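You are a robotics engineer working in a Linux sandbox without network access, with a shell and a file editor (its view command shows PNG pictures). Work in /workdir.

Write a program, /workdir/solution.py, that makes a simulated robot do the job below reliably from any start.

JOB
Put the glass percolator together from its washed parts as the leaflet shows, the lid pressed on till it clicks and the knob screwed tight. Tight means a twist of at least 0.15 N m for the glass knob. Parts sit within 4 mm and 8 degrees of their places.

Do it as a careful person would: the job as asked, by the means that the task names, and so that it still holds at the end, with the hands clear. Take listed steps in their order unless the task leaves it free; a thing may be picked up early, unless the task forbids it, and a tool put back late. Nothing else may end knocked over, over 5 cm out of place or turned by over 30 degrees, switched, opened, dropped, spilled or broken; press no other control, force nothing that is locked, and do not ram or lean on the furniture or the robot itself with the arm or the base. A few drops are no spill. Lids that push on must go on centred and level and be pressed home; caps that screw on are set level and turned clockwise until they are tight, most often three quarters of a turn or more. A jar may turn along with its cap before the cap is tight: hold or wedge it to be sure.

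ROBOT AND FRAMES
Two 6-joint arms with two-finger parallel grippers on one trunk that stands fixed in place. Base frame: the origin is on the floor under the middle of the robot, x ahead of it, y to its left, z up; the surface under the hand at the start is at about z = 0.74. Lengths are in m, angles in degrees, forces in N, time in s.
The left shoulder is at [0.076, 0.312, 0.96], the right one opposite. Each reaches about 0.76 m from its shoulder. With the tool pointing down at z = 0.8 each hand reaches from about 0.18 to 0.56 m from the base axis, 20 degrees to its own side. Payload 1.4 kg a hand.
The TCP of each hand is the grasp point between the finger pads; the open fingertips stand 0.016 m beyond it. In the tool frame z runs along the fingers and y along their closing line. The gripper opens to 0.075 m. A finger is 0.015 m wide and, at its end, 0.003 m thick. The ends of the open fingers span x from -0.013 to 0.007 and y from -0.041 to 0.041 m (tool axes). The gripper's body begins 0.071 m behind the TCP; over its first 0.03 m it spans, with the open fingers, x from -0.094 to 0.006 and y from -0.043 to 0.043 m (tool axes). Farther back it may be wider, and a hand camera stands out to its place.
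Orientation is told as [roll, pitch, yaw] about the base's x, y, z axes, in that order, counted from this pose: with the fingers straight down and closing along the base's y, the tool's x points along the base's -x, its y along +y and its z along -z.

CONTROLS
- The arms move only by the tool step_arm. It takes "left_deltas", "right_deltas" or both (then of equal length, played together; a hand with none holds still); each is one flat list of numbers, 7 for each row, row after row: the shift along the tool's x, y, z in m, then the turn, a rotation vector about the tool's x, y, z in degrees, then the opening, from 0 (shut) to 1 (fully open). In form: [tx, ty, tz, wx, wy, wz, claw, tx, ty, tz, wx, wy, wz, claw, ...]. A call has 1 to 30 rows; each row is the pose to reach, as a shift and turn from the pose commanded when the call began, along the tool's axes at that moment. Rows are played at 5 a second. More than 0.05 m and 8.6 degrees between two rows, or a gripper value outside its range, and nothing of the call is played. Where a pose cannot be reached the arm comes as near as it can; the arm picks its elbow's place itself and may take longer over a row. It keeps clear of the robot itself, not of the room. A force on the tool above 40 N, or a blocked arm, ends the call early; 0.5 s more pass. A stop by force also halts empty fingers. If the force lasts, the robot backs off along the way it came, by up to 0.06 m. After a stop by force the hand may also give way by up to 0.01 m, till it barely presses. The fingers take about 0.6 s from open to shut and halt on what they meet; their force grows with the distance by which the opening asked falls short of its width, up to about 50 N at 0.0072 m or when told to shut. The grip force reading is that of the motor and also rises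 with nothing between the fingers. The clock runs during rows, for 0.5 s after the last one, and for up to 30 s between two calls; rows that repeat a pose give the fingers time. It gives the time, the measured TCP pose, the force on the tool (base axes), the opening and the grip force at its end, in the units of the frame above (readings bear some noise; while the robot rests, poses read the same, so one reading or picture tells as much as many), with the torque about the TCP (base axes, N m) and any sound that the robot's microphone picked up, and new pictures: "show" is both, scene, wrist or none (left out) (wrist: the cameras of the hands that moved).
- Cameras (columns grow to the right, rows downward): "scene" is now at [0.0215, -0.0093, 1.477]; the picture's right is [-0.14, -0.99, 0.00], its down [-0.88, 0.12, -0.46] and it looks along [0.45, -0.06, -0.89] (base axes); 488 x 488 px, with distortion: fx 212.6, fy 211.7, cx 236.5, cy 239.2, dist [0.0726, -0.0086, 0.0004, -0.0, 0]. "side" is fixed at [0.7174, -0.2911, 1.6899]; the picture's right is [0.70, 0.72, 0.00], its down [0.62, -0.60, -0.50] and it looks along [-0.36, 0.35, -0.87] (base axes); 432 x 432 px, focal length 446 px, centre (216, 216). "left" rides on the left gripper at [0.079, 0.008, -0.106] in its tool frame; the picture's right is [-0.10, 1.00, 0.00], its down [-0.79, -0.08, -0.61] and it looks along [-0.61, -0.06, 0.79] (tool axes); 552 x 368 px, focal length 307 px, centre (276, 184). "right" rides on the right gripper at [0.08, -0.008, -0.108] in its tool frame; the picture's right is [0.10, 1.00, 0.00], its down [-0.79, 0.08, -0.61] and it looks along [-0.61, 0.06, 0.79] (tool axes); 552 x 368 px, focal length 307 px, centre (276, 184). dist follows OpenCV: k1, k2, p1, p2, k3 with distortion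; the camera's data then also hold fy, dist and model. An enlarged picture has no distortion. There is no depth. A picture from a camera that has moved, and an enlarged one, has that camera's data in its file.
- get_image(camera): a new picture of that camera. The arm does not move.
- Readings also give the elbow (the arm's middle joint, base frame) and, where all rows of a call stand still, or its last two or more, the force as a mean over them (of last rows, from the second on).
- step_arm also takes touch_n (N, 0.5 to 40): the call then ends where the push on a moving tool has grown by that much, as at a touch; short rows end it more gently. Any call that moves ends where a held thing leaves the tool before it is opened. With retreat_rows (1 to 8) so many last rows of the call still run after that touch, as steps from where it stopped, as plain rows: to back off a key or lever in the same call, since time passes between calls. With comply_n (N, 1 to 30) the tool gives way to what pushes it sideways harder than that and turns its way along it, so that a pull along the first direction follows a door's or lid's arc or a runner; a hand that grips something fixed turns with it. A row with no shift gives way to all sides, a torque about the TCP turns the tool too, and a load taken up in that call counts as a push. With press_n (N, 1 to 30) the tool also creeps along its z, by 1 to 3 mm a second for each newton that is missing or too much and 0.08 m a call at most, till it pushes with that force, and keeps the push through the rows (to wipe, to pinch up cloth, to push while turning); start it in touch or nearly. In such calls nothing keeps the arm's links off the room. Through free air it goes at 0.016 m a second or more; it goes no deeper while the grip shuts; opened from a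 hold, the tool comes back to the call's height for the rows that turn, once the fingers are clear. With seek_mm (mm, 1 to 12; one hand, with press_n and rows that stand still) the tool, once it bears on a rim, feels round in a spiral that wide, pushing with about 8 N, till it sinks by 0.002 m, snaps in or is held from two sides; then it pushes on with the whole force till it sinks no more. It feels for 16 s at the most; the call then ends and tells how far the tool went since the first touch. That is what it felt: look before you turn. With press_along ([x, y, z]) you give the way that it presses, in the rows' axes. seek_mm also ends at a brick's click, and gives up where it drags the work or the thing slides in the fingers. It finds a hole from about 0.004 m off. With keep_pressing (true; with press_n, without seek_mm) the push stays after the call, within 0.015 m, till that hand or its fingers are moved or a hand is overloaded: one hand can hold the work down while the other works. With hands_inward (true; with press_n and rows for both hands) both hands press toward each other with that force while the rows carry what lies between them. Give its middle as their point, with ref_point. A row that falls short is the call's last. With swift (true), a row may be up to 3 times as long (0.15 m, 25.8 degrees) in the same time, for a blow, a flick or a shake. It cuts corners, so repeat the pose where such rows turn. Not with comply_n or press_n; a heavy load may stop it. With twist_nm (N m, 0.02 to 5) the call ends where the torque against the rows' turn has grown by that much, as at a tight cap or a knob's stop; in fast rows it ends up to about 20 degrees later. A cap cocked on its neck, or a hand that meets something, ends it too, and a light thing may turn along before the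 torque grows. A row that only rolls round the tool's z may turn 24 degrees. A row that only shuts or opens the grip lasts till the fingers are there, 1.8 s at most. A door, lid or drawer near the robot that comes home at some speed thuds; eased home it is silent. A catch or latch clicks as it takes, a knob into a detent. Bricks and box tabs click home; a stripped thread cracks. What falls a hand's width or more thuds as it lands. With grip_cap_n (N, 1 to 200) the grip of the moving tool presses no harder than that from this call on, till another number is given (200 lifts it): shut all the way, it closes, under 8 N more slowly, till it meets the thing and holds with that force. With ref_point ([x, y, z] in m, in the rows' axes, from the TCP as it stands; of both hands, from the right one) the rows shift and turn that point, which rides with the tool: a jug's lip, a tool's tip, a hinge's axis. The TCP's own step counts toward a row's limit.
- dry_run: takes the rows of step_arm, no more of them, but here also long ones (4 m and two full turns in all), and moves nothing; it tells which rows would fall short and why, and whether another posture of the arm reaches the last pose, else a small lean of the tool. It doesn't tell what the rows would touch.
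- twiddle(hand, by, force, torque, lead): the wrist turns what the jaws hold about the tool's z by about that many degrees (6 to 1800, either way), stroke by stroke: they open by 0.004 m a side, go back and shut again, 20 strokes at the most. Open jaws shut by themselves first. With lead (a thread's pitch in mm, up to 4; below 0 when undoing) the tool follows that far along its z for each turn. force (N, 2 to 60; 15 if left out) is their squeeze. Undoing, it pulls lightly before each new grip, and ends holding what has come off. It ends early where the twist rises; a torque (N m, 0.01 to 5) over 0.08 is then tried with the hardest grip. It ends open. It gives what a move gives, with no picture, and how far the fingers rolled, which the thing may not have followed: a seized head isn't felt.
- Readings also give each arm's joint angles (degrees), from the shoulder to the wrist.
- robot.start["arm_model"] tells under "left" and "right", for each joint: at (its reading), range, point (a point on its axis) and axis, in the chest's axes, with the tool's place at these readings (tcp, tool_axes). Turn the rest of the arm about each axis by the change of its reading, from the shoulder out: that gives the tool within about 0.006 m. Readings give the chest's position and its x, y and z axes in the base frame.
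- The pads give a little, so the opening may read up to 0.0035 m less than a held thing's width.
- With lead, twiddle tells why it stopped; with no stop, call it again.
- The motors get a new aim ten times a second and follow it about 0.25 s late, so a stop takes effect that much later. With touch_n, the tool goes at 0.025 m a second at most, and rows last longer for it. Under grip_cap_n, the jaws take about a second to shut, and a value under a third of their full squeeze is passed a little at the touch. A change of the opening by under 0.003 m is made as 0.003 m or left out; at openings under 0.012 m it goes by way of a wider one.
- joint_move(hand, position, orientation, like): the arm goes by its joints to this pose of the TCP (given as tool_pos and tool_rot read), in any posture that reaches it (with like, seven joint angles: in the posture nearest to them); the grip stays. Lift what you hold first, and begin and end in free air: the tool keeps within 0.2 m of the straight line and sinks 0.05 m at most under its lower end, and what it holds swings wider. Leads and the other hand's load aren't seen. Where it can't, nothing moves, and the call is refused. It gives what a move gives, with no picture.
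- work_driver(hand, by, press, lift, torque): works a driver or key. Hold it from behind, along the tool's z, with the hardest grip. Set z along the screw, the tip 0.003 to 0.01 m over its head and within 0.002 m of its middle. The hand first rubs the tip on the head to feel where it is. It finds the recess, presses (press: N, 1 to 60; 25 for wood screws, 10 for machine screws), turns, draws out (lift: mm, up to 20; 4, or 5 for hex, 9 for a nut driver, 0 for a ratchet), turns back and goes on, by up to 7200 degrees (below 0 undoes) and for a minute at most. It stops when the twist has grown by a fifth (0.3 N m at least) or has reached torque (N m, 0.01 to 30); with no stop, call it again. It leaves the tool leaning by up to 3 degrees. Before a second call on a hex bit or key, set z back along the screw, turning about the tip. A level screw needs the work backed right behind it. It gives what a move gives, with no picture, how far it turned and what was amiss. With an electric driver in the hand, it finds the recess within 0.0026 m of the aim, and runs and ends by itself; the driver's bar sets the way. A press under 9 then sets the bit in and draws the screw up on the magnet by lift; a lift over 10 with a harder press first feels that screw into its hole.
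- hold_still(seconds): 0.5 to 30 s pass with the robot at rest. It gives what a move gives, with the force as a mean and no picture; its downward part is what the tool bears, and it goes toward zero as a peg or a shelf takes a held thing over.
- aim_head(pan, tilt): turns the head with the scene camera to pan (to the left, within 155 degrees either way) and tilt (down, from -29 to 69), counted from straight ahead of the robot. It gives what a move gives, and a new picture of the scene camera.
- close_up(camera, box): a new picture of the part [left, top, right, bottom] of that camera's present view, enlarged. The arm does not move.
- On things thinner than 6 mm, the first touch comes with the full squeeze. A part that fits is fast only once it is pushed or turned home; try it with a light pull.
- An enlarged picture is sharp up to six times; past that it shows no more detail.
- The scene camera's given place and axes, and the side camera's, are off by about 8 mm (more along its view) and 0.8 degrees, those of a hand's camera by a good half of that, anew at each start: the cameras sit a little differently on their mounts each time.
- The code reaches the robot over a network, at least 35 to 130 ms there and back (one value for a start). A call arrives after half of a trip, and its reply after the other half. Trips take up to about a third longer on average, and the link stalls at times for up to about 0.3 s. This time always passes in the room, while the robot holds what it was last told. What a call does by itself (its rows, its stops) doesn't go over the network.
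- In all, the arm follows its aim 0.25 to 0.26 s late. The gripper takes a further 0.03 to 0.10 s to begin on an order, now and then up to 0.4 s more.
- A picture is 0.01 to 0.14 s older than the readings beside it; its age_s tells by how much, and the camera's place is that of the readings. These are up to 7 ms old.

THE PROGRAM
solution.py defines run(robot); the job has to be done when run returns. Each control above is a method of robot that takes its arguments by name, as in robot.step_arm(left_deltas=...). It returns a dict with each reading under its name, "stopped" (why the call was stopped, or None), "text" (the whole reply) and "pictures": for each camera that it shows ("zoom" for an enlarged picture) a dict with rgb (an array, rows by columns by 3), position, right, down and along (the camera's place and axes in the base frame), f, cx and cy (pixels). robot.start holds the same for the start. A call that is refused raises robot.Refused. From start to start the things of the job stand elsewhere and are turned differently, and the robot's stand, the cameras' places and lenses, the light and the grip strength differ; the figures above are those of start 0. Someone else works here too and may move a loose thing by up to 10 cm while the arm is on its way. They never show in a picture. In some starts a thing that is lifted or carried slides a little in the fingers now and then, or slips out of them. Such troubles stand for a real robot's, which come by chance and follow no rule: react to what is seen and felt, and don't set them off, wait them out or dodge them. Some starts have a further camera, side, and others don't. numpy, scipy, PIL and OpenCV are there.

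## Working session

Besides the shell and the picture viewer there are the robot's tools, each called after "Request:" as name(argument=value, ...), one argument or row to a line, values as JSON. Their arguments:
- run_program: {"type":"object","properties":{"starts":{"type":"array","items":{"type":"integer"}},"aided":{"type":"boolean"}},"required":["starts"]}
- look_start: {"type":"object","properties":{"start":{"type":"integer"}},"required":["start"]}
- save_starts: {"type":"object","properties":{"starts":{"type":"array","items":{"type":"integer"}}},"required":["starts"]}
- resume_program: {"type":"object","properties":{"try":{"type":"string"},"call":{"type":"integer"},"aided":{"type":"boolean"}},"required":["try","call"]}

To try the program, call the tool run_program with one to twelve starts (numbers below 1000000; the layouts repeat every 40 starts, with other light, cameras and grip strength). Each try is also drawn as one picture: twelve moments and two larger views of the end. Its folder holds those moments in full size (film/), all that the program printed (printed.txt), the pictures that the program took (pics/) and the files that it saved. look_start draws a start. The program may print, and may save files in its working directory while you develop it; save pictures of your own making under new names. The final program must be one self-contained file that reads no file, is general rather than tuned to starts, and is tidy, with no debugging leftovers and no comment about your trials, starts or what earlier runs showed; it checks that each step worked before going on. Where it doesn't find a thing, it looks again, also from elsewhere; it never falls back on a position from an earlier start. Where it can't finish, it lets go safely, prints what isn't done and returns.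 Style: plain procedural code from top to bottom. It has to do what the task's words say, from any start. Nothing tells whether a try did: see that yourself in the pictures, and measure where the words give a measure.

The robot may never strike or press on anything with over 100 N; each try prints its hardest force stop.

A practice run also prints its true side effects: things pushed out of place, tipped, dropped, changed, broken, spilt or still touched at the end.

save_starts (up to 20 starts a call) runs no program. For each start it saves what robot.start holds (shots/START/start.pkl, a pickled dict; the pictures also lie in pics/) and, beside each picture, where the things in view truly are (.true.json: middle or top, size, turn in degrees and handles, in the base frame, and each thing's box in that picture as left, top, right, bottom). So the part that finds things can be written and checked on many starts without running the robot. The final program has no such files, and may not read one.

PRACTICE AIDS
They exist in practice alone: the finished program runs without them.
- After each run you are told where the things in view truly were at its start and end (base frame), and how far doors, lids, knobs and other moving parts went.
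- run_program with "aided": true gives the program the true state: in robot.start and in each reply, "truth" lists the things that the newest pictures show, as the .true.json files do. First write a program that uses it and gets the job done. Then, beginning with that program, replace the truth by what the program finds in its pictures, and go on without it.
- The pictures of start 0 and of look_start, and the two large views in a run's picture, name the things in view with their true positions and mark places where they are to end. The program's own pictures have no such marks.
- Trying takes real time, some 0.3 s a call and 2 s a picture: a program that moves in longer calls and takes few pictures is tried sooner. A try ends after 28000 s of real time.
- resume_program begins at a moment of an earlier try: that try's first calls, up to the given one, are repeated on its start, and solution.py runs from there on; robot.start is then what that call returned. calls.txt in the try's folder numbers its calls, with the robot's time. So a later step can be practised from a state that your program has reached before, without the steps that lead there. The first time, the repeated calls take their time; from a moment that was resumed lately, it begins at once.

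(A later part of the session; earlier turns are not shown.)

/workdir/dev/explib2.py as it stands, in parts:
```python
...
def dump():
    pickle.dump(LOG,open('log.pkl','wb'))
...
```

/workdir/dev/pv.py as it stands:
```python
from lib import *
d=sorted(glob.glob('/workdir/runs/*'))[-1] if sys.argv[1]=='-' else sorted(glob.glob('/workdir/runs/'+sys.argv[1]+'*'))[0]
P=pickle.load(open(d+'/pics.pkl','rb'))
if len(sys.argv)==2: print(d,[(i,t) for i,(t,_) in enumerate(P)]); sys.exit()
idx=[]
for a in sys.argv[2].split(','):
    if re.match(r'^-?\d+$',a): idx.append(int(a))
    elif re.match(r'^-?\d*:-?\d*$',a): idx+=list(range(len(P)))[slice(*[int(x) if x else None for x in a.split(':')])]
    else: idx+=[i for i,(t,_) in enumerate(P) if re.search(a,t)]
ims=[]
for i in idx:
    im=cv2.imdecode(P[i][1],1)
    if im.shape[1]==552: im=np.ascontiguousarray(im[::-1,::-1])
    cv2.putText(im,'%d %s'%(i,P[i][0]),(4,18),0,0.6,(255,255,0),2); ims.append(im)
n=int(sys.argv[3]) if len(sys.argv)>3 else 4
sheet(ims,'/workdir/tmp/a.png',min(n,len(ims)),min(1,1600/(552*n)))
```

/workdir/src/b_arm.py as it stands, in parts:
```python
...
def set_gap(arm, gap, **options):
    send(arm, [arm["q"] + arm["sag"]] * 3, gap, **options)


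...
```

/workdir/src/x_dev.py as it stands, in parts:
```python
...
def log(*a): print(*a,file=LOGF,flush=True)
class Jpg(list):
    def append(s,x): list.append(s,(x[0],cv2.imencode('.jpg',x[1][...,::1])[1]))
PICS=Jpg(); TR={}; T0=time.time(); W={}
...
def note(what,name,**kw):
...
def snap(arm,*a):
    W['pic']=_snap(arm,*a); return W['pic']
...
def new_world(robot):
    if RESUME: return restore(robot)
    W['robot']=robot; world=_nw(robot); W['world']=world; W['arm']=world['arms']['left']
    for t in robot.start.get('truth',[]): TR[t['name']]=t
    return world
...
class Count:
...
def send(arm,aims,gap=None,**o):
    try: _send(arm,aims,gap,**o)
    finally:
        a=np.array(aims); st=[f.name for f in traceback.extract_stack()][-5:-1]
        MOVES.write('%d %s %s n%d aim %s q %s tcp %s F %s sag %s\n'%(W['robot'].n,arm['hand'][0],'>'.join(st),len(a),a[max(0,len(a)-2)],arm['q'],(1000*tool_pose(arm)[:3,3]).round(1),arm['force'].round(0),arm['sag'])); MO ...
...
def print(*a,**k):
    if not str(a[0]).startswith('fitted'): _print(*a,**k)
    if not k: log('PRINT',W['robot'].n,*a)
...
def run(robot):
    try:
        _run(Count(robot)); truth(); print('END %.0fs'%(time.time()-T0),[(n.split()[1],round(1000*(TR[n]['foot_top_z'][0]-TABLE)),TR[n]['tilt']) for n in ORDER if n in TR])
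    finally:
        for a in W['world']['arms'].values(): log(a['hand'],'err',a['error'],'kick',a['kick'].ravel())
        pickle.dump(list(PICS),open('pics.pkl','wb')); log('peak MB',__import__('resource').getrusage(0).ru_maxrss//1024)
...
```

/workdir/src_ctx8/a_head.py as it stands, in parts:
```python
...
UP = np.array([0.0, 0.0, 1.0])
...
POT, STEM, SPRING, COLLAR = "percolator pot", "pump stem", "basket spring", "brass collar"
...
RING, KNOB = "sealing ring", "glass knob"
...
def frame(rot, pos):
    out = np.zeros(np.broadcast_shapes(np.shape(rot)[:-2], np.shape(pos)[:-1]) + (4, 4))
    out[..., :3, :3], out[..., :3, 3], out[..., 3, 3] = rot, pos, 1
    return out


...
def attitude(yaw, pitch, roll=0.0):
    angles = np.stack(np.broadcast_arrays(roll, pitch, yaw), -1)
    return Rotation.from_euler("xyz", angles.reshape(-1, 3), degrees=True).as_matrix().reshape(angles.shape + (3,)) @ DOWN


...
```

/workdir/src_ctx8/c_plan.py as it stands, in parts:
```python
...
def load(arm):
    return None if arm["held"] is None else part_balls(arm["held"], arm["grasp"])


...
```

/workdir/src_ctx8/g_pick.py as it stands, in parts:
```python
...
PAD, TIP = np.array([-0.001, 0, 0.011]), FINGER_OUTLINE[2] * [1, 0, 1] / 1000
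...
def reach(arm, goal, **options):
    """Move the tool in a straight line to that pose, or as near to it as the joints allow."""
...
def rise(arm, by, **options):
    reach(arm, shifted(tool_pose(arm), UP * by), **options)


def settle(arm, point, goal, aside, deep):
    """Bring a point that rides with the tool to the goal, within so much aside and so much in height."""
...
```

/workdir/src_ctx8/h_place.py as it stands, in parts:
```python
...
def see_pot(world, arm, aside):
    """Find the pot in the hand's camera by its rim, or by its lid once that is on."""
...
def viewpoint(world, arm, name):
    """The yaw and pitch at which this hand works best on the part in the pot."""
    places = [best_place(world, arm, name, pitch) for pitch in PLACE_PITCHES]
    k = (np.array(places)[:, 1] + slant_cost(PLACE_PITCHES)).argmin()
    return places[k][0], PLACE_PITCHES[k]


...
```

```bash
cd /workdir && python3 - <<'E'
import pickle
P=pickle.load(open('runs/045_start19/pics.pkl','rb'))
idx=[i for i,(t,_) in enumerate(P) if t in('ring sealing ring','released sealing ring')][:8]
print(idx)
import subprocess
subprocess.run(['python3','dev/pv.py','045_start19',','.join(map(str,idx)),'3'])
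E
sed -n '/^42[0-9] /,/^46[0-9] /p' runs/045_start19/moves.txt | cut -c1-220; sed -n '/^def locate/,/^def /p;/^def fit/,/^def /p;/^def slide/,/^def /p' src/d_vision.py; grep -n "LID\|RING" src/d_vision.py
```

```text
[153, 156, 158, 160, 162, 164, 166, 168]
421 l advance>place>let_go>set_gap n3 aim [35.82 39.57 65.71 52.41 83.44  1.9 ] q [35.85 39.78 65.61 52.53 83.12  1.9 ] tcp [422.6 -12.2 916.9] F [-2.  1. -1.] sag [-0.02 -0.19 -0.08 -0.11  0.03  0.  ]
422 l place>rise>reach>glide n7 aim [35.76 41.47 57.21 60.65 83.09  1.81] q [35.83 39.82 58.52 59.51 83.09  1.9 ] tcp [422.1 -11.9 947.8] F [-3.  1. -1.] sag [-0.02 -0.19 -0.08 -0.11  0.03  0.  ]
425 l in_place>seat_ring>reach>glide n6 aim [37.07 42.21 55.15 61.52 91.81 -1.69] q [36.6  40.71 56.22 60.52 90.4  -0.7 ] tcp [435.6  -1.3 950. ] F [ 0. -0. -1.] sag [-0.02 -0.19 -0.13 -0.1   0.03  0.  ]
429 l in_place>seat_ring>reach>glide n10 aim [34.93 34.86 69.71 50.82 88.86 -2.81] q [35.49 37.02 68.9  52.09 90.   -2.1 ] tcp [429.9  14.5 920.7] F [-1.  1. -1.] sag [-0.02 -0.17 -0.11 -0.12  0.05 -0.02]
430 l in_place>seat_ring>settle>creep n3 aim [35.4  34.76 68.77 51.93 90.05 -2.12] q [35.52 36.97 68.93 52.05 89.99 -2.1 ] tcp [429.8  14.2 921. ] F [ 2. -1.  1.] sag [-0.02 -0.25 -0.13 -0.11  0.05 -0.02]
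431 l in_place>seat_ring>settle>creep n3 aim [34.64 34.52 68.77 51.93 90.05 -2.12] q [35.41 36.96 68.92 52.05 90.   -2.  ] tcp [430.3  14.9 921.1] F [ 0. -1.  0.] sag [-0.02 -0.25 -0.13 -0.11  0.05 -0.02]
432 l in_place>seat_ring>settle>creep n3 aim [35.4  34.27 68.77 51.93 90.05 -2.12] q [35.35 36.56 68.96 52.09 89.88 -2.1 ] tcp [430.4  15.2 924. ] F [ 1. -1.  0.] sag [-0.02 -0.25 -0.13 -0.11  0.05 -0.02]
433 l in_place>seat_ring>settle>creep n3 aim [35.91 36.34 68.77 51.93 90.05 -2.12] q [35.39 36.63 68.94 52.02 89.9  -2.1 ] tcp [430.5  14.7 923.7] F [ 1. -2.  1.] sag [-0.02 -0.25 -0.13 -0.11  0.05 -0.02]
434 l in_place>seat_ring>reach>glide n7 aim [34.88 34.13 73.11 47.98 90.66 -2.1 ] q [35.24 35.96 72.15 49.47 90.02 -2.01] tcp [428.9  17.8 914.3] F [ 1. -1. -0.] sag [-0.02 -0.25 -0.13 -0.11  0.05 -0.02]
435 l seat_ring>rise>reach>glide n6 aim [35.17 34.28 66.78 54.97 90.04 -2.09] q [35.25 36.   67.74 54.14 90.02 -2.1 ] tcp [428.5  17.8 933.2] F [-0.  0.  0.] sag [-0.02 -0.25 -0.13 -0.11  0.05 -0.02]
436 l in_place>seat_ring>reach>glide n7 aim [36.97 42.11 55.52 61.27 91.82 -0.03] q [36.48 40.78 56.32 60.54 90.51 -0.7 ] tcp [436.    0.1 948.9] F [ 2. -2.  2.] sag [-0.02 -0.25 -0.1  -0.16  0.05 -0.02]
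440 l in_place>seat_ring>reach>glide n7 aim [34.37 42.95 61.47 54.14 88.65 -3.34] q [34.96 41.4  60.51 55.42 90.01 -2.6 ] tcp [447.9   7.9 926.3] F [-1.  1. -0.] sag [-0.02 -0.27 -0.04 -0.21  0.05 -0.06]
441 l in_place>seat_ring>reach>glide n7 aim [33.92 43.42 63.65 51.54 88.5  -3.49] q [34.45 42.16 62.47 52.69 89.92 -2.7 ] tcp [452.7   9.8 912. ] F [-0.  1.  0.] sag [-0.04 -0.27 -0.03 -0.21  0.05 -0.02]
442 l seat_ring>rise>reach>glide n6 aim [34.37 43.13 56.69 58.22 89.94 -2.78] q [34.49 42.17 58.41 56.73 89.9  -2.7 ] tcp [452.1   9.5 929.8] F [-0.  1. -0.] sag [-0.04 -0.27 -0.03 -0.21  0.05 -0.02]
443 l in_place>seat_ring>reach>glide n6 aim [37.08 38.79 55.25 61.49 91.86 -0.01] q [36.67 40.66 57.   59.92 90.61 -0.6 ] tcp [435.3  -1.1 946.9] F [ 0. -0. -0.] sag [-0.04 -0.27 -0.15 -0.09  0.05 -0.02]
447 l in_place>seat_ring>reach>glide n12 aim [ 38.47  44.18  51.12  66.09 103.2   29.33] q [ 38.01  42.96  51.53  65.47 101.9   28.39] tcp [436.1  -1.8 952.5] F [-2.  2. -1.] sag [-0.05 -0.25 -0.26  0.01  0.05 -0.07]
451 l in_place>seat_ring>reach>glide n8 aim [ 37.94  39.75  60.09  57.98 101.69  29.26] q [ 37.97  42.    59.34  59.05 101.81  28.39] tcp [434.7  -0.4 925.2] F [ 0. -1. -1.] sag [-0.05 -0.25 -0.14 -0.11  0.04 -0.02]
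452 l in_place>seat_ring>settle>creep n3 aim [ 37.95  39.25  59.17  59.05 101.85  28.37] q [ 37.93  41.95  59.34  59.01 101.79  28.4 ] tcp [435.   -0.3 925.6] F [ 1. -0. -1.] sag [-0.05 -0.25 -0.17 -0.07  0.04 -0.02]
453 l in_place>seat_ring>settle>creep n3 aim [ 38.48  39.01  59.17  59.05 101.85  28.37] q [ 37.99  41.54  59.3   59.04 101.8   28.4 ] tcp [434.9  -0.9 929.2] F [-3.  2. -2.] sag [-0.05 -0.25 -0.17 -0.07  0.04 -0.02]
454 l in_place>seat_ring>reach>glide n11 aim [ 39.72  35.59  70.32  52.16 103.59  30.62] q [ 39.31  37.5   69.51  53.11 102.6   29.8 ] tcp [417.4   0.7 913.8] F [-0. -0.  0.] sag [-0.05 -0.25 -0.17 -0.07  0.04 -0.02]
455 l seat_ring>rise>reach>glide n6 aim [ 39.21  36.57  63.94  58.65 102.61  29.71] q [ 39.23  37.48  65.16  57.77 102.59  29.8 ] tcp [416.9   1.8 932.8] F [-1. -0. -1.] sag [-0.05 -0.25 -0.17 -0.07  0.04 -0.02]
456 l in_place>seat_ring>reach>glide n12 aim [35.92 41.88 55.66 61.2  89.24 -1.79] q [36.44 40.52 56.54 60.34 90.62 -0.8 ] tcp [436.5   0.6 950.1] F [-1.  1.  0.] sag [-0.05 -0.25 -0.18 -0.11  0.04 -0.02]
460 l in_place>seat_ring>reach>glide n12 aim [ 38.36  43.97  51.95  65.41 103.15  29.32] q [ 37.8   42.24  53.36  64.14 101.8   28.4 ] tcp [436.4  -0.1 950.1] F [-1.  2. -1.] sag [-0.05 -0.26 -0.11 -0.13  0.01 -0.05]
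def fit(m, pose, pics, slack=(0.02, 0.02, 0.02, 6, 6, 0.01), prior=None, reaches=(6, 5, 4, 3, 2.5, 2, 2)):
    """Pull the model's pose onto the edges in the pictures. Slack is how far it may stray from the prior along the
    base's axes and about its own. Gives the pose, the share of its edges that was found, and the covariance."""
    prior = pose if prior is None else prior
    stiff = np.diag(1 / np.square(np.r_[slack[:3], np.radians(slack[3:])]))
    stiff[3:, 3:] = prior[:3, :3] @ stiff[3:, 3:] @ prior[:3, :3].T
    score, info = 0.0, stiff
    for reach in reaches:
        rows, offsets, strengths, total = [], [], [], 0
        for pic in pics:
            points, uv, normal, seen = outline(m, pose, pic)
            total += seen.sum()
            seen &= in_view(pic, points, uv)
            if seen.sum() < 8:
                continue
            points, uv, normal = points[seen], uv[seen], normal[seen]
            offset, strength = edge_offsets(pic, uv, normal, reach)
            pull = np.c_[pic["f"] * normal, -((uv - pic["centre"]) * normal).sum(1)] @ pic["camera"][:3, :3].T
            pull /= project(pic, points)[1][:, None]
            rows.append(np.c_[pull, np.cross(points - pose[:3, 3], pull)])
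            offsets.append(offset)
            strengths.append(strength)
        if not rows:
            return pose, 0.0, np.linalg.inv(stiff)
        rows, offsets, strengths = np.vstack(rows), np.concatenate(offsets), np.concatenate(strengths)
        off = np.r_[pose[:3, 3] - prior[:3, 3], turn_of(pose[:3, :3] @ prior[:3, :3].T)]
        step = np.zeros(6)
        for width in np.geomspace(reach * 0.6, 0.45 + 0.1 * reach, 5):
            weight = 0.5 * strengths / (1 + ((offsets - rows @ step) / width) ** 2) ** 2
            info = rows.T @ (rows * weight[:, None]) + stiff
            step = np.linalg.solve(info, rows.T @ (weight * offsets) - stiff @ off)
        score = np.sum(strengths / (1 + (offsets - rows @ step) ** 4)) / max(len(rows), 0.3 * total)
        pose = frame(turn(step[3:]) @ pose[:3, :3], pose[:3, 3] + step[:3])
    return pose, score, np.linalg.inv(info)


def polish(m, found, pics, slack, prior):
def slide(m, pose, pic, window, blur=1.6, count=3):
    """Slide the model's outline over the picture by up to so many pixels: the best shifts, with their scores."""
    _, uv, normal, seen = outline(m, pose, pic)
    seen &= (uv > -window).all(1) & (uv < np.array(pic["free"].shape[::-1]) + window).all(1)
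    if seen.sum() < 8:
        return []
    uv, normal = np.rint(uv[seen]).astype(int), normal[seen]
    low, high = uv.min(0), uv.max(0)
    stamp = np.zeros((high[1] - low[1] + 1, high[0] - low[0] + 1, 2), np.float32)
    np.add.at(stamp, (uv[:, 1] - low[1], uv[:, 0] - low[0]), np.c_[normal[:, 0] ** 2 - normal[:, 1] ** 2, 2 * normal.prod(1)])
    shift = np.float32([[1, 0, window - low[0]], [0, 1, window - low[1]]])
    size = stamp.shape[1] + 2 * window, stamp.shape[0] + 2 * window
    area = cv2.warpAffine(edge_field(pic, blur), shift, size, flags=cv2.INTER_NEAREST)
    match = cv2.matchTemplate(area, stamp, cv2.TM_CCORR) / len(uv)
    v, u = np.nonzero(match >= cv2.dilate(match, np.ones((7, 7))))
    return [(match[v[k], u[k]], np.array([u[k], v[k]]) - window) for k in np.argsort(-match[v, u])[:count]]


def locate(m, poses, pic, aside=0.03, deep=0.02, tries=4, tilt=6.0, spin=0.01):
def locate(m, poses, pic, aside=0.03, deep=0.02, tries=4, tilt=6.0, spin=0.01):
    """Search across and along the line of sight round each of the expected poses, then fit the best finds."""
    eye, found = pic["camera"][:3, 3], []
    for pose in poses:
        middle = carry(pose, m["at"].mean(0))
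        z = project(pic, middle)[1]
        size = np.ptp(m["at"], axis=0).max() * pic["f"] / z
        for dz in np.linspace(-deep, deep, 1 + 2 * int(deep / z * size / 7 + 0.6)) if deep / z * size > 2.8 else [0]:
            guess = shifted(pose, (middle - eye) * dz / z)
            for score, shift in slide(m, guess, pic, int(np.clip(aside * pic["f"] / z, 2, 250))):
                found.append((score, shifted(guess, pic["camera"][:3, :2] @ shift * (z + dz) / pic["f"])))
    found.sort(key=lambda x: -x[0])
    slack = (0.01, 0.01, 0.01, tilt, tilt, spin)
    fits = [(fit(m, guess, [pic], slack), guess) for _, guess in found[:tries]]
    best, guess = max(fits, key=lambda x: x[0][1], default=((poses[0], 0.0, None), None))
    if best[1] < 0.15:
        return best
    return polish(m, best, [pic], slack, frame(swing(best[0][:3, 2], guess[:3, 2]) @ best[0][:3, :3], best[0][:3, 3]))


# One finger's corners (x, distance from its pad, z in mm): its outline as its camera sees it, and its two bodies.
FINGER_OUTLINE = np.array([[-45.5, 1.64, -29.1], [-9.2, -0.22, 13.06], [4.39, 0.18, 15.85], [4.39, 2.85, 15.04],
                           [4.64, 7.59, -12.16], [4.88, 24.15, -52.24]])
FINGER_WAIST = [[4.6, 0.5, -12.2], [4.6, 7.6, -12.2], [-31, 0.9, -12.2], [-31, 7.6, -12.2]]
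FINGER_BODIES = (FINGER_WAIST + [[4.4, 0, 15.9], [4.4, 2.9, 15.1], [-10, 0, 14], [-10, 2.9, 14]],
                 FINGER_WAIST + [[5, 3, -64], [5, 25, -52], [6, 25, -64], [-73, 2.5, -64], [-73, 25, -64]])
RAILS = [[x, y, z] for x in (-94, 7) for y in (-62, 62) for z in (-62.5, -90)]


def both_fingers(corners, gap):
97:    SPRING: model([], coil(5.82, [0, 0.72, 5.3, 6.02], [0.8, 0.85, 17.35, 17.4], 0.63)),
109:    LID: model([40, 0.3, 40, 7.3, 45.5, 7.3, 45.5, 9.6, 19, 17.9, 13.7, 17.9, 13.7, 31.5, 12.2, 31.5, 12.2, 15],
112:    RING: model([16.1, 0.6, 19.4, 0.6, 19.4, 2.7, 16.1, 2.7, 16.1, 0.6], circle(19.05, 2.49, FAR, 0.85),
```

View /workdir/tmp/a.png

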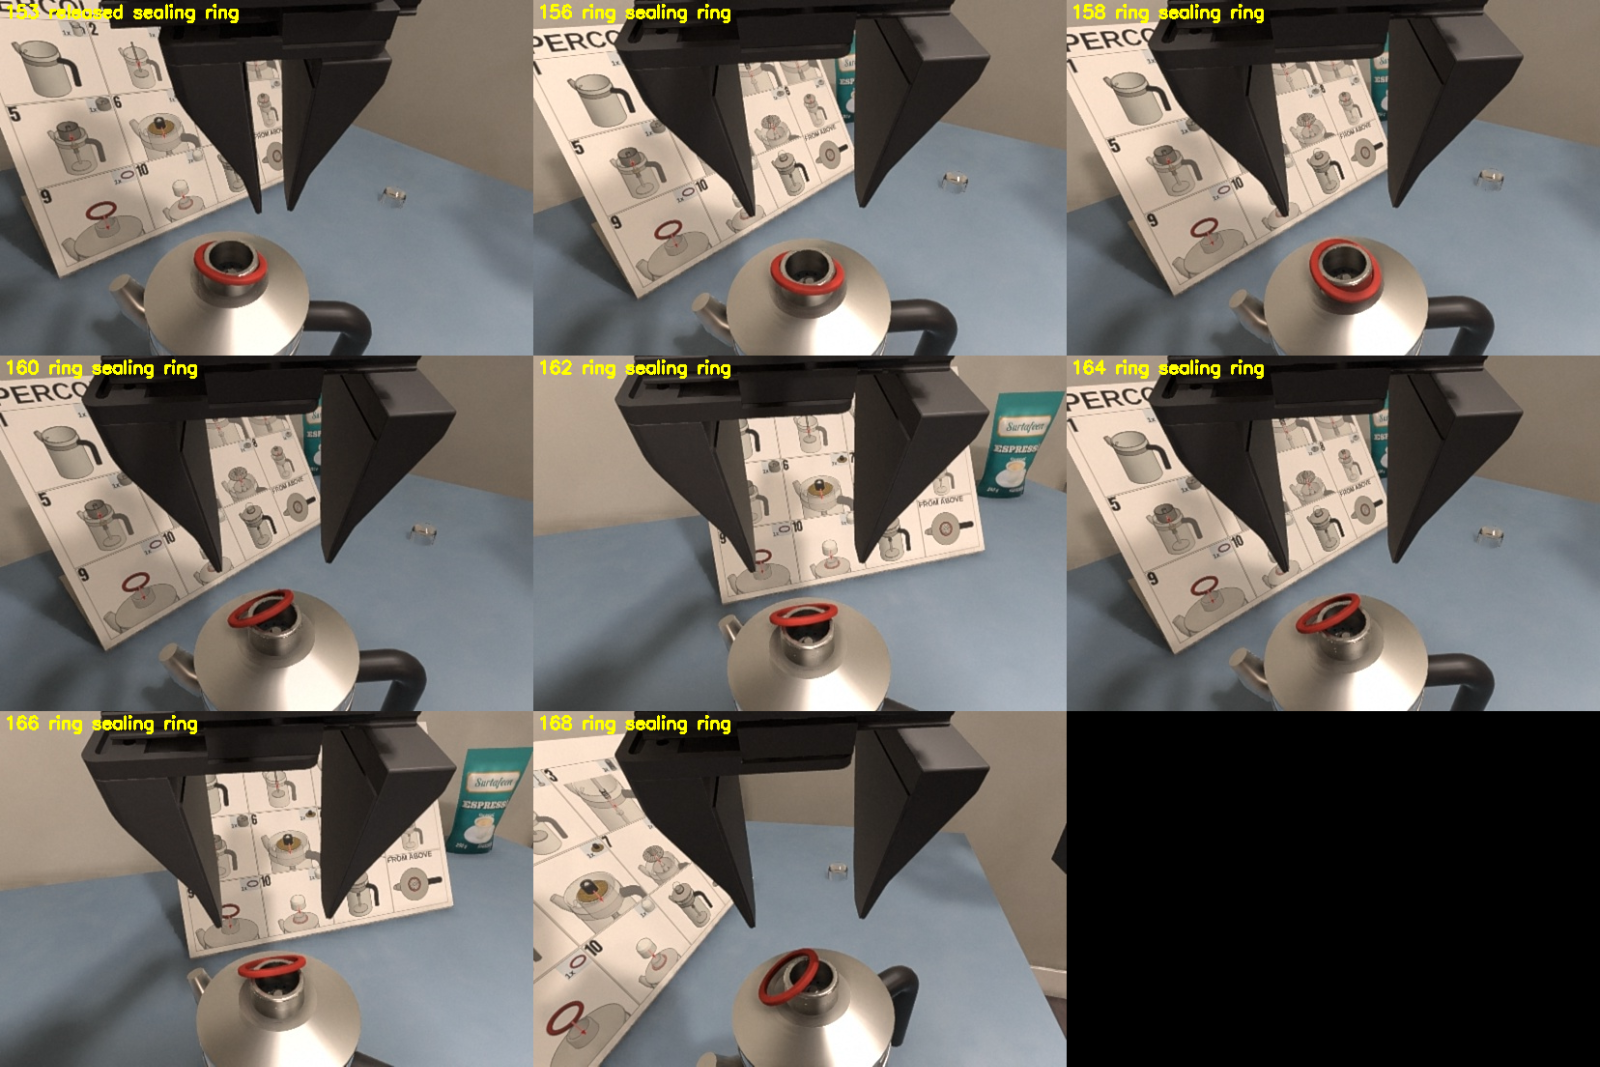

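```bash
cd /workdir && for d in runs/03[3-7]_* runs/045_*; do n=$(grep -c " ring ring" $d/log.txt 2>/dev/null); [ "$n" = 0 ] && continue; echo "== $d"; grep "lowered ring\|released ring\| ring ring" $d/log.txt | head -7 | sed 's/ F \[.*//' | cut -c1-130; done
```

```text
== runs/034_start0
  470 lowered ring  true-pot [ 1.55 -1.15] z 158 tilt 4 | bel [ -0.77  -0.65 159.63]
  473 released ring  true-pot [ 1.55 -1.15] z 144 tilt 21
  476 ring ring flat=0.11 caught=0.77 height=151.35 true-pot [ 1.55 -1.15] z 144 tilt 21
  486 ring ring flat=0.11 caught=0.22 height=149.32 true-pot [ 1.55 -1.15] z 142 tilt 22
  504 ring ring flat=0.12 caught=0.79 height=151.48 true-pot [ 1.55 -1.15] z 142 tilt 22
  512 ring ring flat=0.67 caught=0.26 height=143.24 true-pot [ 1.55 -0.15] z 143 tilt 0
== runs/034_start12
  567 ring ring flat=0.08 caught=0.19 height=149.53 true-pot [-162.33  261.23] z 10 tilt 25
== runs/034_start15
  405 lowered ring  true-pot [-0.17 -0.39] z 154 tilt 5 | bel [ -0.5    0.38 155.94]
  408 released ring  true-pot [ 0.83 -0.39] z 143 tilt 0
  411 ring ring flat=0.76 caught=0.28 height=143.3 true-pot [ 0.83 -0.39] z 143 tilt 0
== runs/034_start22
  538 ring ring flat=0.06 caught=0.19 height=152.8 true-pot [-244.8    97.78] z 10 tilt 23
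== runs/034_start8
  511 lowered ring  true-pot [ 1.9  -0.58] z 158 tilt 4 | bel [ -0.22  -0.23 160.39]
  514 released ring  true-pot [ 0.9  -0.58] z 143 tilt 15
  517 ring ring flat=0.06 caught=0.5 height=152.77 true-pot [ 0.9  -0.58] z 143 tilt 15
  529 ring ring flat=0.72 caught=0.25 height=143.33 true-pot [-0.1  -1.58] z 143 tilt 0
== runs/035_start0
  506 lowered ring  true-pot [ 1.6  -0.95] z 161 tilt 4 | bel [ -0.42  -0.14 162.25]
  509 released ring  true-pot [ 1.6  -0.95] z 140 tilt 25
  512 ring ring flat=0.1 caught=0.78 height=152.04 tilt_=[  6.62 -22.85] true-pot [ 1.6  -0.95] z 140 tilt 25
  520 ring ring flat=0.14 caught=0.86 height=152.15 tilt_=[-18.34 -15.07] true-pot [ 0.6  -0.95] z 144 tilt 24
  529 ring ring flat=0.1 caught=0.83 height=151.29 tilt_=[-11.97 -13.27] true-pot [ 0.6  -0.95] z 144 tilt 18
  539 ring ring flat=0.07 caught=0.78 height=150.79 tilt_=[  1.26 -14.64] true-pot [1.6  0.05] z 143 tilt 15
  546 ring ring flat=0.74 caught=0.39 height=143.32 tilt_=[-0.3   0.07] true-pot [0.6  0.05] z 143 tilt 0
== runs/035_start1
  513 lowered ring  true-pot [ 0.67 -0.23] z 161 tilt 4 | bel [  1.03   0.83 162.23]
  516 released ring  true-pot [ 0.67 -0.23] z 141 tilt 22
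  519 ring ring flat=0.1 caught=0.79 height=151.68 tilt_=[21.36  1.02] true-pot [ 0.67 -0.23] z 141 tilt 22
  531 ring ring flat=0.13 caught=0.77 height=151.28 tilt_=[19.15  2.9 ] true-pot [-0.33 -0.23] z 142 tilt 20
  543 ring ring flat=0.78 caught=0.79 height=143.11 tilt_=[-0.5   0.08] true-pot [-1.33 -0.23] z 143 tilt 0
== runs/035_start12
  461 lowered ring  true-pot [-0.22  1.4 ] z 159 tilt 4 | bel [  0.95  -1.12 160.82]
  464 released ring  true-pot [-1.22  1.4 ] z 144 tilt 17
  467 ring ring flat=0.05 caught=0.84 height=151.21 tilt_=[16.78  3.69] true-pot [-1.22  1.4 ] z 144 tilt 17
  480 ring ring flat=0.07 caught=0.82 height=151.23 tilt_=[16.77  3.76] true-pot [-1.22  1.4 ] z 144 tilt 17
  487 ring ring flat=0.75 caught=0.44 height=143.28 tilt_=[ 0.04 -0.11] true-pot [-2.22  0.4 ] z 143 tilt 0
== runs/035_start22
  427 lowered ring  true-pot [3.2  1.78] z 158 tilt 4 | bel [  0.11  -0.17 160.67]
  430 released ring  true-pot [2.2  0.78] z 139 tilt 30
  433 ring ring flat=0.08 caught=0.25 height=153.56 tilt_=[11.26 16.7 ] true-pot [2.2  0.78] z 139 tilt 30
  451 ring ring flat=0.17 caught=0.29 height=156.72 tilt_=[13.37 18.03] true-pot [2.2  0.78] z 139 tilt 30
== runs/035_start3
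  344 lowered ring  true-pot [0.08 0.89] z 160 tilt 4 | bel [  0.11  -0.17 162.43]
  347 released ring  true-pot [1.08 0.89] z 143 tilt 24
  350 ring ring flat=0.1 caught=0.76 height=152.11 tilt_=[22.32 -7.75] true-pot [1.08 0.89] z 143 tilt 24
  358 ring ring flat=0.14 caught=0.75 height=151.83 tilt_=[20.85 -4.42] true-pot [1.08 0.89] z 144 tilt 22
  365 ring ring flat=0.12 caught=0.85 height=150.89 tilt_=[-14.45  -3.58] true-pot [0.08 0.89] z 144 tilt 15
  378 ring ring flat=0.8 caught=0.48 height=143.41 tilt_=[-0.03  0.37] true-pot [0.08 1.89] z 143 tilt 0
== runs/035_start5
  391 lowered ring  true-pot [ 1.1  -1.23] z 158 tilt 4 | bel [ -0.21  -0.28 159.45]
  394 released ring  true-pot [ 0.1  -1.23] z 143 tilt 0
  397 ring ring flat=0.68 caught=0.35 height=143.28 tilt_=[0.02 0.14] true-pot [ 0.1  -1.23] z 143 tilt 0
== runs/035_start7
  336 lowered ring  true-pot [-0.21  1.2 ] z 160 tilt 4 | bel [ -0.92  -0.17 161.09]
  339 released ring  true-pot [-0.21  0.2 ] z 142 tilt 19
  342 ring ring flat=0.06 caught=0.8 height=151.2 tilt_=[  3.93 -17.99] true-pot [-0.21  0.2 ] z 142 tilt 19
  356 ring ring flat=0.1 caught=0.79 height=151.18 tilt_=[ -1.41 -17.46] true-pot [-0.21  0.2 ] z 143 tilt 18
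  368 ring ring flat=0.6 caught=0.6 height=143.19 tilt_=[-0.14  0.15] true-pot [-0.21  1.2 ] z 143 tilt 0
== runs/035_start9
  462 lowered ring  true-pot [-0.04 -0.91] z 162 tilt 4 | bel [  0.55  -0.14 163.31]
  465 released ring  true-pot [-0.04 -0.91] z 143 tilt 0
  468 ring ring flat=0.79 caught=0.78 height=143.14 tilt_=[-0.07  0.31] true-pot [-0.04 -0.91] z 143 tilt 0
== runs/036_start22
  455 lowered ring  true-pot [1.2  0.78] z 158 tilt 5 | bel [ -0.38   0.11 160.17]
  458 released ring  true-pot [ 1.2  -0.22] z 143 tilt 23
  463 ring ring flat=0.09 caught=0.77 height=151.4 tilt_=[ 6.43 21.06] true-pot [ 1.2  -0.22] z 143 tilt 23
  472 ring ring flat=0.1 caught=0.79 height=151.31 tilt_=[-6.11 15.73] true-pot [ 0.2  -0.22] z 143 tilt 17
  482 ring ring flat=0.74 caught=0.74 height=143.28 tilt_=[-0.35 -0.51] true-pot [ 1.2  -1.22] z 143 tilt 0
== runs/037_start10
  600 lowered ring  true-pot [-0.61 -0.14] z 155 tilt 4 | bel [ -0.62  -0.56 157.17]
  603 released ring  true-pot [ 0.39 -0.14] z 145 tilt 14
  608 ring ring flat=0.14 caught=0.81 height=149.95 tilt_=[-10.03   8.46] true-pot [ 0.39 -0.14] z 145 tilt 14
  619 ring ring flat=0.81 caught=0.37 height=144.18 tilt_=[-14.81  -3.35] true-pot [ 0.39 -1.14] z 143 tilt 0
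== runs/037_start11
  377 lowered ring  true-pot [-0.45  1.06] z 161 tilt 4 | bel [ -0.28   0.41 162.97]
  380 released ring  true-pot [-1.45  1.06] z 143 tilt 0
  385 ring ring flat=0.75 caught=0.46 height=147.61 tilt_=[-6.11 -1.27] true-pot [-1.45  1.06] z 143 tilt 0
== runs/037_start17
  336 lowered ring  true-pot [ 0.83 -0.57] z 162 tilt 4 | bel [ -1.23   0.62 162.99]
  339 released ring  true-pot [ 0.83 -0.57] z 145 tilt 16
  344 ring ring flat=0.08 caught=0.64 height=150.97 tilt_=[-11.22  12.22] true-pot [ 0.83 -0.57] z 145 tilt 16
  351 ring ring flat=0.67 caught=0.43 height=148.98 tilt_=[-5.59  3.02] true-pot [ 1.83 -1.57] z 143 tilt 0
== runs/037_start2
  465 lowered ring  true-pot [0.22 0.38] z 159 tilt 4 | bel [ -0.74   0.47 160.65]
  468 released ring  true-pot [0.22 0.38] z 143 tilt 17
  473 ring ring flat=0.11 caught=0.74 height=150.96 tilt_=[-16.32  -1.49] true-pot [0.22 0.38] z 143 tilt 17
  484 ring ring flat=0.19 caught=0.79 height=150.71 tilt_=[ -7.5  -14.03] true-pot [0.22 0.38] z 143 tilt 16
  494 ring ring flat=0.09 caught=0.67 height=150.13 tilt_=[-12.01  -3.56] true-pot [0.22 0.38] z 144 tilt 14
  511 ring ring flat=0.74 caught=0.75 height=143.01 tilt_=[-0.77  0.79] true-pot [0.22 0.38] z 143 tilt 0
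== runs/037_start20
  446 lowered ring  true-pot [-1.22  1.4 ] z 160 tilt 4 | bel [ -0.33   1.93 161.73]
  449 released ring  true-pot [-1.22  0.4 ] z 144 tilt 14
  454 ring ring flat=0.12 caught=0.83 height=150.08 tilt_=[ 5.91 12.23] true-pot [-1.22  0.4 ] z 144 tilt 14
  466 ring ring flat=0.82 caught=0.41 height=147.8 tilt_=[-9.34  4.85] true-pot [-1.22  0.4 ] z 143 tilt 0
== runs/037_start23
  485 lowered ring  true-pot [0.22 0.38] z 153 tilt 4 | bel [ -1.46   0.83 155.03]
  488 released ring  true-pot [1.22 0.38] z 145 tilt 14
  493 ring ring flat=0.12 caught=0.78 height=150.22 tilt_=[-12.6    6.77] true-pot [1.22 0.38] z 145 tilt 14
  513 ring ring flat=0.12 caught=0.74 height=150.08 tilt_=[ -6.53 -11.41] true-pot [1.22 0.38] z 145 tilt 13
  531 ring ring flat=0.72 caught=0.47 height=146.68 tilt_=[-7.1  -3.97] true-pot [1.22 0.38] z 143 tilt 0
== runs/037_start26
  636 lowered ring  true-pot [0.55 0.15] z 158 tilt 4 | bel [ -0.57  -0.78 159.81]
  639 released ring  true-pot [0.55 0.15] z 143 tilt 0
  644 ring ring flat=0.76 caught=0.42 height=149.0 tilt_=[-7.28 -3.18] true-pot [0.55 0.15] z 143 tilt 0
== runs/037_start6
  422 lowered ring  true-pot [-1.41  0.21] z 155 tilt 4 | bel [ -1.24  -0.41 156.88]
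  425 released ring  true-pot [-0.41  1.21] z 143 tilt 0
  430 ring ring flat=0.63 caught=0.49 height=146.34 tilt_=[-1.28 -5.07] true-pot [-0.41  1.21] z 143 tilt 0
== runs/045_start13
  372 lowered ring  true-pot [-0.99  0.25] z 161 tilt 4 | bel [ -0.28   0.7  163.08]
  375 released ring  true-pot [-0.99  0.25] z 143 tilt 0
  380 ring ring flat=0.76 caught=0.41 height=147.25 tilt_=[-10.72   5.94] true-pot [-0.99  0.25] z 143 tilt 0
== runs/045_start14
  388 lowered ring  true-pot [-0.97  1.24] z 165 tilt 4 | bel [ -0.5    0.7  166.83]
  391 released ring  true-pot [0.03 1.24] z 144 tilt 15
  396 ring ring flat=0.12 caught=0.77 height=150.62 tilt_=[-4.53 13.6 ] true-pot [0.03 1.24] z 144 tilt 15
  403 ring ring flat=0.12 caught=0.71 height=150.39 tilt_=[ 6.5  15.03] true-pot [-0.18  1.23] z 143 tilt 17
  413 ring ring flat=0.68 caught=0.39 height=143.09 tilt_=[-9.08 11.6 ] true-pot [0.03 1.24] z 143 tilt 0
== runs/045_start16
  405 lowered ring  true-pot [-1.92  0.89] z 159 tilt 4 | bel [ -1.2    0.91 159.63]
  408 released ring  true-pot [-0.92  0.89] z 144 tilt 17
  413 ring ring flat=0.08 caught=0.82 height=151.16 tilt_=[-7.54 15.42] true-pot [-0.92  0.89] z 144 tilt 17
  423 ring ring flat=0.13 caught=0.81 height=151.16 tilt_=[-8.62 14.27] true-pot [-0.92  0.89] z 144 tilt 17
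  430 ring ring flat=0.14 caught=0.7 height=151.69 tilt_=[-24.73  -5.24] true-pot [-1.92  0.89] z 142 tilt 26
  441 ring ring flat=0.19 caught=0.85 height=152.24 tilt_=[-25.67   8.22] true-pot [-1.92  1.89] z 140 tilt 28
  456 ring ring flat=0.74 caught=0.45 height=148.3 tilt_=[-7.46 -3.78] true-pot [0.08 0.89] z 143 tilt 0
== runs/045_start18
  402 lowered ring  true-pot [0.38 1.22] z 161 tilt 4 | bel [ -0.55   0.28 162.96]
  405 released ring  true-pot [0.38 2.22] z 141 tilt 22
  410 ring ring flat=0.13 caught=0.77 height=151.81 tilt_=[-1.23 21.61] true-pot [0.38 2.22] z 141 tilt 22
  418 ring ring flat=0.13 caught=0.72 height=150.51 tilt_=[-14.35   6.56] true-pot [0.38 1.22] z 143 tilt 16
  425 ring ring flat=0.73 caught=0.44 height=147.29 tilt_=[-4.51  7.32] true-pot [0.38 1.22] z 143 tilt 0
== runs/045_start19
  420 lowered ring  true-pot [-0.05  1.37] z 159 tilt 4 | bel [ -0.01   0.7  160.9 ]
  423 released ring  true-pot [0.95 0.37] z 143 tilt 17
  428 ring ring flat=0.05 caught=0.81 height=151.55 tilt_=[  6.12 -16.18] true-pot [0.95 0.37] z 143 tilt 17
  439 ring ring flat=0.12 caught=0.82 height=151.35 tilt_=[-14.72 -10.56] true-pot [-0.05  0.37] z 143 tilt 18
  446 ring ring flat=0.08 caught=0.31 height=166.23 tilt_=[28.5  -1.22] true-pot [12.95  0.37] z 137 tilt 34
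  450 ring ring flat=0.1 caught=0.84 height=151.82 tilt_=[31.88 -1.91] true-pot [12.95  0.37] z 137 tilt 34
  459 ring ring flat=0.07 caught=0.26 height=155.58 tilt_=[  5.57 -15.78] true-pot [13.95  0.37] z 137 tilt 34
== runs/045_start21
  494 lowered ring  true-pot [0.  1.2] z 161 tilt 4 | bel [ -1.01   0.13 161.91]
  497 released ring  true-pot [0.  1.2] z 145 tilt 16
  502 ring ring flat=0.07 caught=0.63 height=150.96 tilt_=[-12.41  10.03] true-pot [0.  1.2] z 145 tilt 16
  525 ring ring flat=0.06 caught=0.67 height=150.75 tilt_=[-9.71 10.93] true-pot [0.  1.2] z 145 tilt 15
  535 ring ring flat=0.62 caught=0.32 height=152.74 tilt_=[-21.46   0.42] true-pot [1.  1.2] z 143 tilt 0
== runs/045_start24
  370 lowered ring  true-pot [-0.94  0.45] z 158 tilt 4 | bel [ -1.09  -1.13 159.31]
  373 released ring  true-pot [ 0.06 -0.55] z 144 tilt 18
  378 ring ring flat=0.12 caught=0.8 height=151.18 tilt_=[  2.55 -17.82] true-pot [ 0.06 -0.55] z 144 tilt 18
  386 ring ring flat=0.14 caught=0.82 height=151.25 tilt_=[  6.54 -15.58] true-pot [0.06 0.45] z 144 tilt 17
  393 ring ring flat=0.73 caught=0.45 height=148.03 tilt_=[-5.37 -5.68] true-pot [0.06 0.45] z 143 tilt 0
== runs/045_start4
  395 lowered ring  true-pot [ 0.2  -0.22] z 161 tilt 4 | bel [ -1.1    0.95 162.27]
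  398 released ring  true-pot [ 0.2  -0.22] z 143 tilt 0
  403 ring ring flat=0.69 caught=0.49 height=145.33 tilt_=[ 0.01 -4.2 ] true-pot [ 0.2  -0.22] z 143 tilt 0
```

```bash
cd /workdir && grep -n -i "ring" src_ctx2/*.py src_ctx3/*.py | grep -v -i "spring\|string\|during\|bring\|bearing\|centring" | cut -c1-210 | head -30; grep -l -i "ring" runs/0[01]*/printed.txt | head -20; ls runs/045_start19/state_*; ls runs/037_start10/state_*
```

```text
src_ctx2/a_head.py:21:RING, KNOB = "sealing ring", "glass knob"
src_ctx2/a_head.py:27:        RING: (0.020, 0.004), KNOB: (0.019, 0.028)}
src_ctx2/c_plan.py:49:    if "board" in world and RING not in skip:
src_ctx2/d_vision.py:112:    RING: model([16.1, 0.6, 19.4, 0.6, 19.4, 2.7, 16.1, 2.7, 16.1, 0.6], circle(19.05, 2.49, FAR, 0.85),
src_ctx3/a_head.py:21:RING, KNOB = "sealing ring", "glass knob"
src_ctx3/a_head.py:27:        RING: (0.020, 0.004), KNOB: (0.019, 0.028)}
src_ctx3/c_plan.py:49:    if "board" in world and RING not in skip:
src_ctx3/d_vision.py:112:    RING: model([16.1, 0.6, 19.4, 0.6, 19.4, 2.7, 16.1, 2.7, 16.1, 0.6], circle(19.05, 2.49, FAR, 0.85),
src_ctx3/g_pick.py:7:        FILTER: (0.021, 0.006, 20), PLATE: (0.0176, 0.004, 20), LID: (0.028, 0.0195, 40), RING: (0.0045, -0.003, 12),
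src_ctx3/g_pick.py:11:RING_WALL = 0.0174
src_ctx3/g_pick.py:19:    pos = at - rot @ (PAD + [0.002, RING_WALL, 0] if name == RING else PAD)
src_ctx3/g_pick.py:25:    return GRIP[name][0] + (0.014 if name in (BASKET, RING) else 0.02)
src_ctx3/g_pick.py:45:    if name == RING and "board" in world:
src_ctx3/h_place.py:8:         LID: (0.146, 0.127, 0.125), RING: (0.160, 0.158, 0.143), KNOB: (0.157, 0.152, 0.146)}
src_ctx3/h_place.py:34:    solids = held_solid(arm) + [(MODELS[part]["profile"], known @ pose) for part, pose in world["stack"].items() if part in (RING, KNOB)]
src_ctx3/h_place.py:64:    guide = np.eye(4) if name in (STEM, LID, RING, KNOB) else world["stack"][STEM]
src_ctx3/h_place.py:71:    if arm["held"] == RING:
src_ctx3/h_place.py:141:    if name not in (STEM, LID, RING, KNOB):
runs/002_start0/printed.txt
runs/005_start4/printed.txt
runs/006_start4/printed.txt
runs/014_start3/printed.txt
runs/016_start3/printed.txt
runs/018_start3/printed.txt
runs/045_start19/state_108.pkl
runs/045_start19/state_173.pkl
runs/045_start19/state_250.pkl
runs/045_start19/state_292.pkl
runs/045_start19/state_333.pkl
runs/045_start19/state_389.pkl
runs/045_start19/state_64.pkl
runs/045_start19/state_8.pkl
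runs/037_start10/state_143.pkl
runs/037_start10/state_190.pkl
runs/037_start10/state_228.pkl
runs/037_start10/state_279.pkl
runs/037_start10/state_321.pkl
runs/037_start10/state_371.pkl
runs/037_start10/state_433.pkl
runs/037_start10/state_619.pkl
runs/037_start10/state_8.pkl
```

```bash
cd /workdir && sed -n 60,135p src/d_vision.py | cut -c1-200
```

```text
    """A round edge, or its near or far half. With a bulge it is the outline of a rounded edge of that radius
    round this circle: the outer outline, or below zero the inner one."""
    a = np.linspace(0, 2 * np.pi, 8 * int(4.5 + r / 5), endpoint=False)
    return np.column_stack(np.broadcast_arrays(r * np.cos(a), r * np.sin(a), z, -np.sin(a), np.cos(a), 0, bulge, half))


def flanks(r, low, high):
    """The two outlines of a cylinder."""
    z = np.linspace(low, high, 7 + 2 * int((high - low) / 8))[1:-1]
    return np.vstack([np.column_stack(np.broadcast_arrays(0, 0, z, 0, 0, 1, side, 0)) for side in (r, -r)])


def wire(points, radius):
    """The two outlines of a bent wire."""
    along = unit(np.gradient(points, axis=0))
    return np.vstack([np.column_stack([points, along, np.full(len(points), side), np.zeros(len(points))])
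                      for side in (radius, -radius)])


def coil(r, turns, heights, radius):
    t = np.linspace(turns[0], turns[-1], 180)
    return wire(np.c_[r * np.cos(2 * np.pi * t), r * np.sin(2 * np.pi * t), np.interp(t, turns, heights)], radius)


def model(profile, *edges):
    """Edges, and the profile (r, z, r, z, ...) of a solid of revolution just inside them that hides what is behind."""
    e = np.vstack(edges)
    return {"at": e[:, :3] / 1000, "along": e[:, 3:6], "bulge": e[:, 6] / 1000, "half": e[:, 7],
            "profile": np.reshape(profile, (-1, 2)) / 1000}


MODELS = {
    POT: model([45.6, 106, 45.6, 116], circle(44.61, 132), circle(41.89, 131.2), circle(45.83, 117.9, NEAR),
               circle(45.83, 104.6, NEAR), circle(44.11, 117.7, FAR), circle(44.11, 103.7, FAR), flanks(44.96, 8, 100)),
    STEM: model([0, 0.3, 27.5, 0.3, 27.5, 3.6, 7, 13, 3.6, 13, 3.6, 55.6, 7.2, 55.6, 7.2, 57, 3.6, 57, 3.6, 140.2, 2, 141.9, 0, 141.9],
                circle(27.9, 3.9, FAR), circle(27.9, 4.25, NEAR), flanks(3.88, 16, 54), flanks(3.88, 60, 139),
                circle(3.88, 140.45), circle(2.19, 142.1), circle(7.52, 57.3)),
    SPRING: model([], coil(5.82, [0, 0.72, 5.3, 6.02], [0.8, 0.85, 17.35, 17.4], 0.63)),
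    COLLAR: model([4.8, 0.3, 9.3, 0.3, 9.3, 8.6, 5.6, 8.6, 4.8, 0.3], circle(8.86, 8.11, FAR, 1.02), circle(8.86, 1.02, NEAR, 1.02),
                  flanks(9.88, 1, 8), circle(5.43, 9.1, NEAR), circle(4.58, 7.98, FAR), circle(9.9, 8.4, NEAR)),
    BASKET: model([5, 0.3, 29, 0.3, 29.5, 2, 29.5, 35.6, 28.2, 35.6, 28.2, 2, 5.9, 2, 5.9, 35.5, 5, 35.5, 5, 0.3],
                  circle(29.93, 35.9), circle(27.86, 35.9), circle(28.55, 1.38, NEAR, 1.38), flanks(29.93, 2, 34),
                  circle(6.18, 35.85), circle(4.52, 35.85), flanks(6.18, 10, 34)),
    FILTER: model([7.5, 0.3, 26, 0.3, 26, 1.2, 10, 1.2, 10, 18.6, 7.5, 18.6, 7.5, 0.3],
                  circle(26.4, 1.57, FAR), circle(26.4, 1.39, NEAR), circle(9.65, 18.6, FAR, 0.71), flanks(10.36, 3, 19),
                  circle(7.03, 19.72, NEAR), circle(7.1, 19.52, FAR), circle(10.36, 1.84, NEAR)),
    PLATE: model([5, 0.3, 29, 0.3, 29, 1.5, 8.4, 1.5, 8.4, 13.5, 7.5, 14.5, 5, 14.5, 5, 0.3],
                 circle(29.47, 1.83), circle(6.87, 13.5, FAR, 1.96), flanks(8.83, 3, 14), circle(4.55, 14.9),
                 circle(8.17, 15, NEAR), circle(8.83, 1.83, NEAR)),
    LID: model([40, 0.3, 40, 7.3, 45.5, 7.3, 45.5, 9.6, 19, 17.9, 13.7, 17.9, 13.7, 31.5, 12.2, 31.5, 12.2, 15],
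               circle(45.86, 9.87), circle(45.86, 7.02, NEAR), circle(14, 31.86), circle(11.85, 31.86),
               flanks(14, 20, 31), circle(14, 18.17, NEAR)),
    RING: model([16.1, 0.6, 19.4, 0.6, 19.4, 2.7, 16.1, 2.7, 16.1, 0.6], circle(19.05, 2.49, FAR, 0.85),
                circle(19.05, 0.85, NEAR, 0.85), circle(16.36, 2.54, NEAR, -0.8), circle(16.36, 0.8, FAR, -0.8)),
    KNOB: model([0, 0.3, 18.6, 0.3, 18.6, 17.4, 16.8, 22.7, 10, 27.6, 0, 27.6], circle(19.02, 17.62), circle(17.07, 22.98),
                circle(9.97, 28.03), circle(18.72, 0.3, NEAR, 0.3), flanks(19.02, 1, 17)),
}


def behind_solid(profile, points, eye):
    """Which points a solid of revolution hides from the eye (all in the solid's frame)."""
    way = unit(eye - points)
    rise = np.where(np.abs(way[:, 2:]) < 1e-4, 1e-4, way[:, 2:])
    r0, z0 = profile[:-1].T
    dr, dz = np.diff(profile, axis=0).T
    t0, dt = (z0 - points[:, 2:]) / rise, dz / rise
    ax, ay = points[:, :1] + way[:, :1] * t0, points[:, 1:2] + way[:, 1:2] * t0
    bx, by = way[:, :1] * dt, way[:, 1:2] * dt
    a, b, c = bx * bx + by * by - dr * dr, ax * bx + ay * by - r0 * dr, ax * ax + ay * ay - r0 * r0
    root = b * b - a * c
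    out = np.zeros(len(points), bool)
    for sign in (-1, 1):
        s = (-b + sign * np.sqrt(np.maximum(root, 0))) / np.where(a == 0, 1e-18, a)
        out |= ((root > 1e-9 * b * b) & (s >= 0) & (s <= 1) & (t0 + s * dt > 0.0005)).any(1)
    return out
```

```bash
cd /workdir && cat > src/y_t.py <<'E'
RESUME=('037_start10',619)
def shot(arm,tag,at):
    p=snap(arm,at[None],0.035); PICS.append((tag,p['rgb']))
def run(robot):
    world=new_world(Count(robot)); arm=world['arms']['left']; W['arm']=arm
    try:
        yaw,pitch=viewpoint(world,arm,RING); rot=attitude(yaw,pitch); log(yaw,pitch)
        for gap in (0.038,0.036,0.034):
            pot=world['parts'][POT][:3,3]
            reach(arm,frame(rot,pot+UP*0.165-rot@TIP),gap=0.05); see_pot(world,arm,0.005); pot=world['parts'][POT][:3,3]
            reach(arm,frame(rot,pot+UP*0.1415-rot@TIP),pace=0.3); settle(arm,TIP,pot+UP*0.1415,0.001,0.001)
            set_gap(arm,gap,grip_cap_n=200); send(arm,[arm['aim']]*2); log('gap',gap,arm['opening'],arm['reply']['left_finger_force'])
            shot(arm,'grip %.3f'%gap,pot+UP*0.145)
            rise(arm,0.03,pace=0.3); shot(arm,'up',pot+UP*0.175); note('up',RING)
            settle(arm,TIP,pot+UP*0.17,0.0006,0.003)
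            reach(arm,frame(rot,pot+UP*0.143-rot@TIP),pace=0.3,free=False); shot(arm,'down',pot+UP*0.145); note('down',RING)
            set_gap(arm,0.048); rise(arm,0.03); note('rel',RING)
    finally: pickle.dump(list(PICS),open('pics.pkl','wb'))
E
dev/b.sh x_dev.py y_t.py
```

```text
(no output)
```

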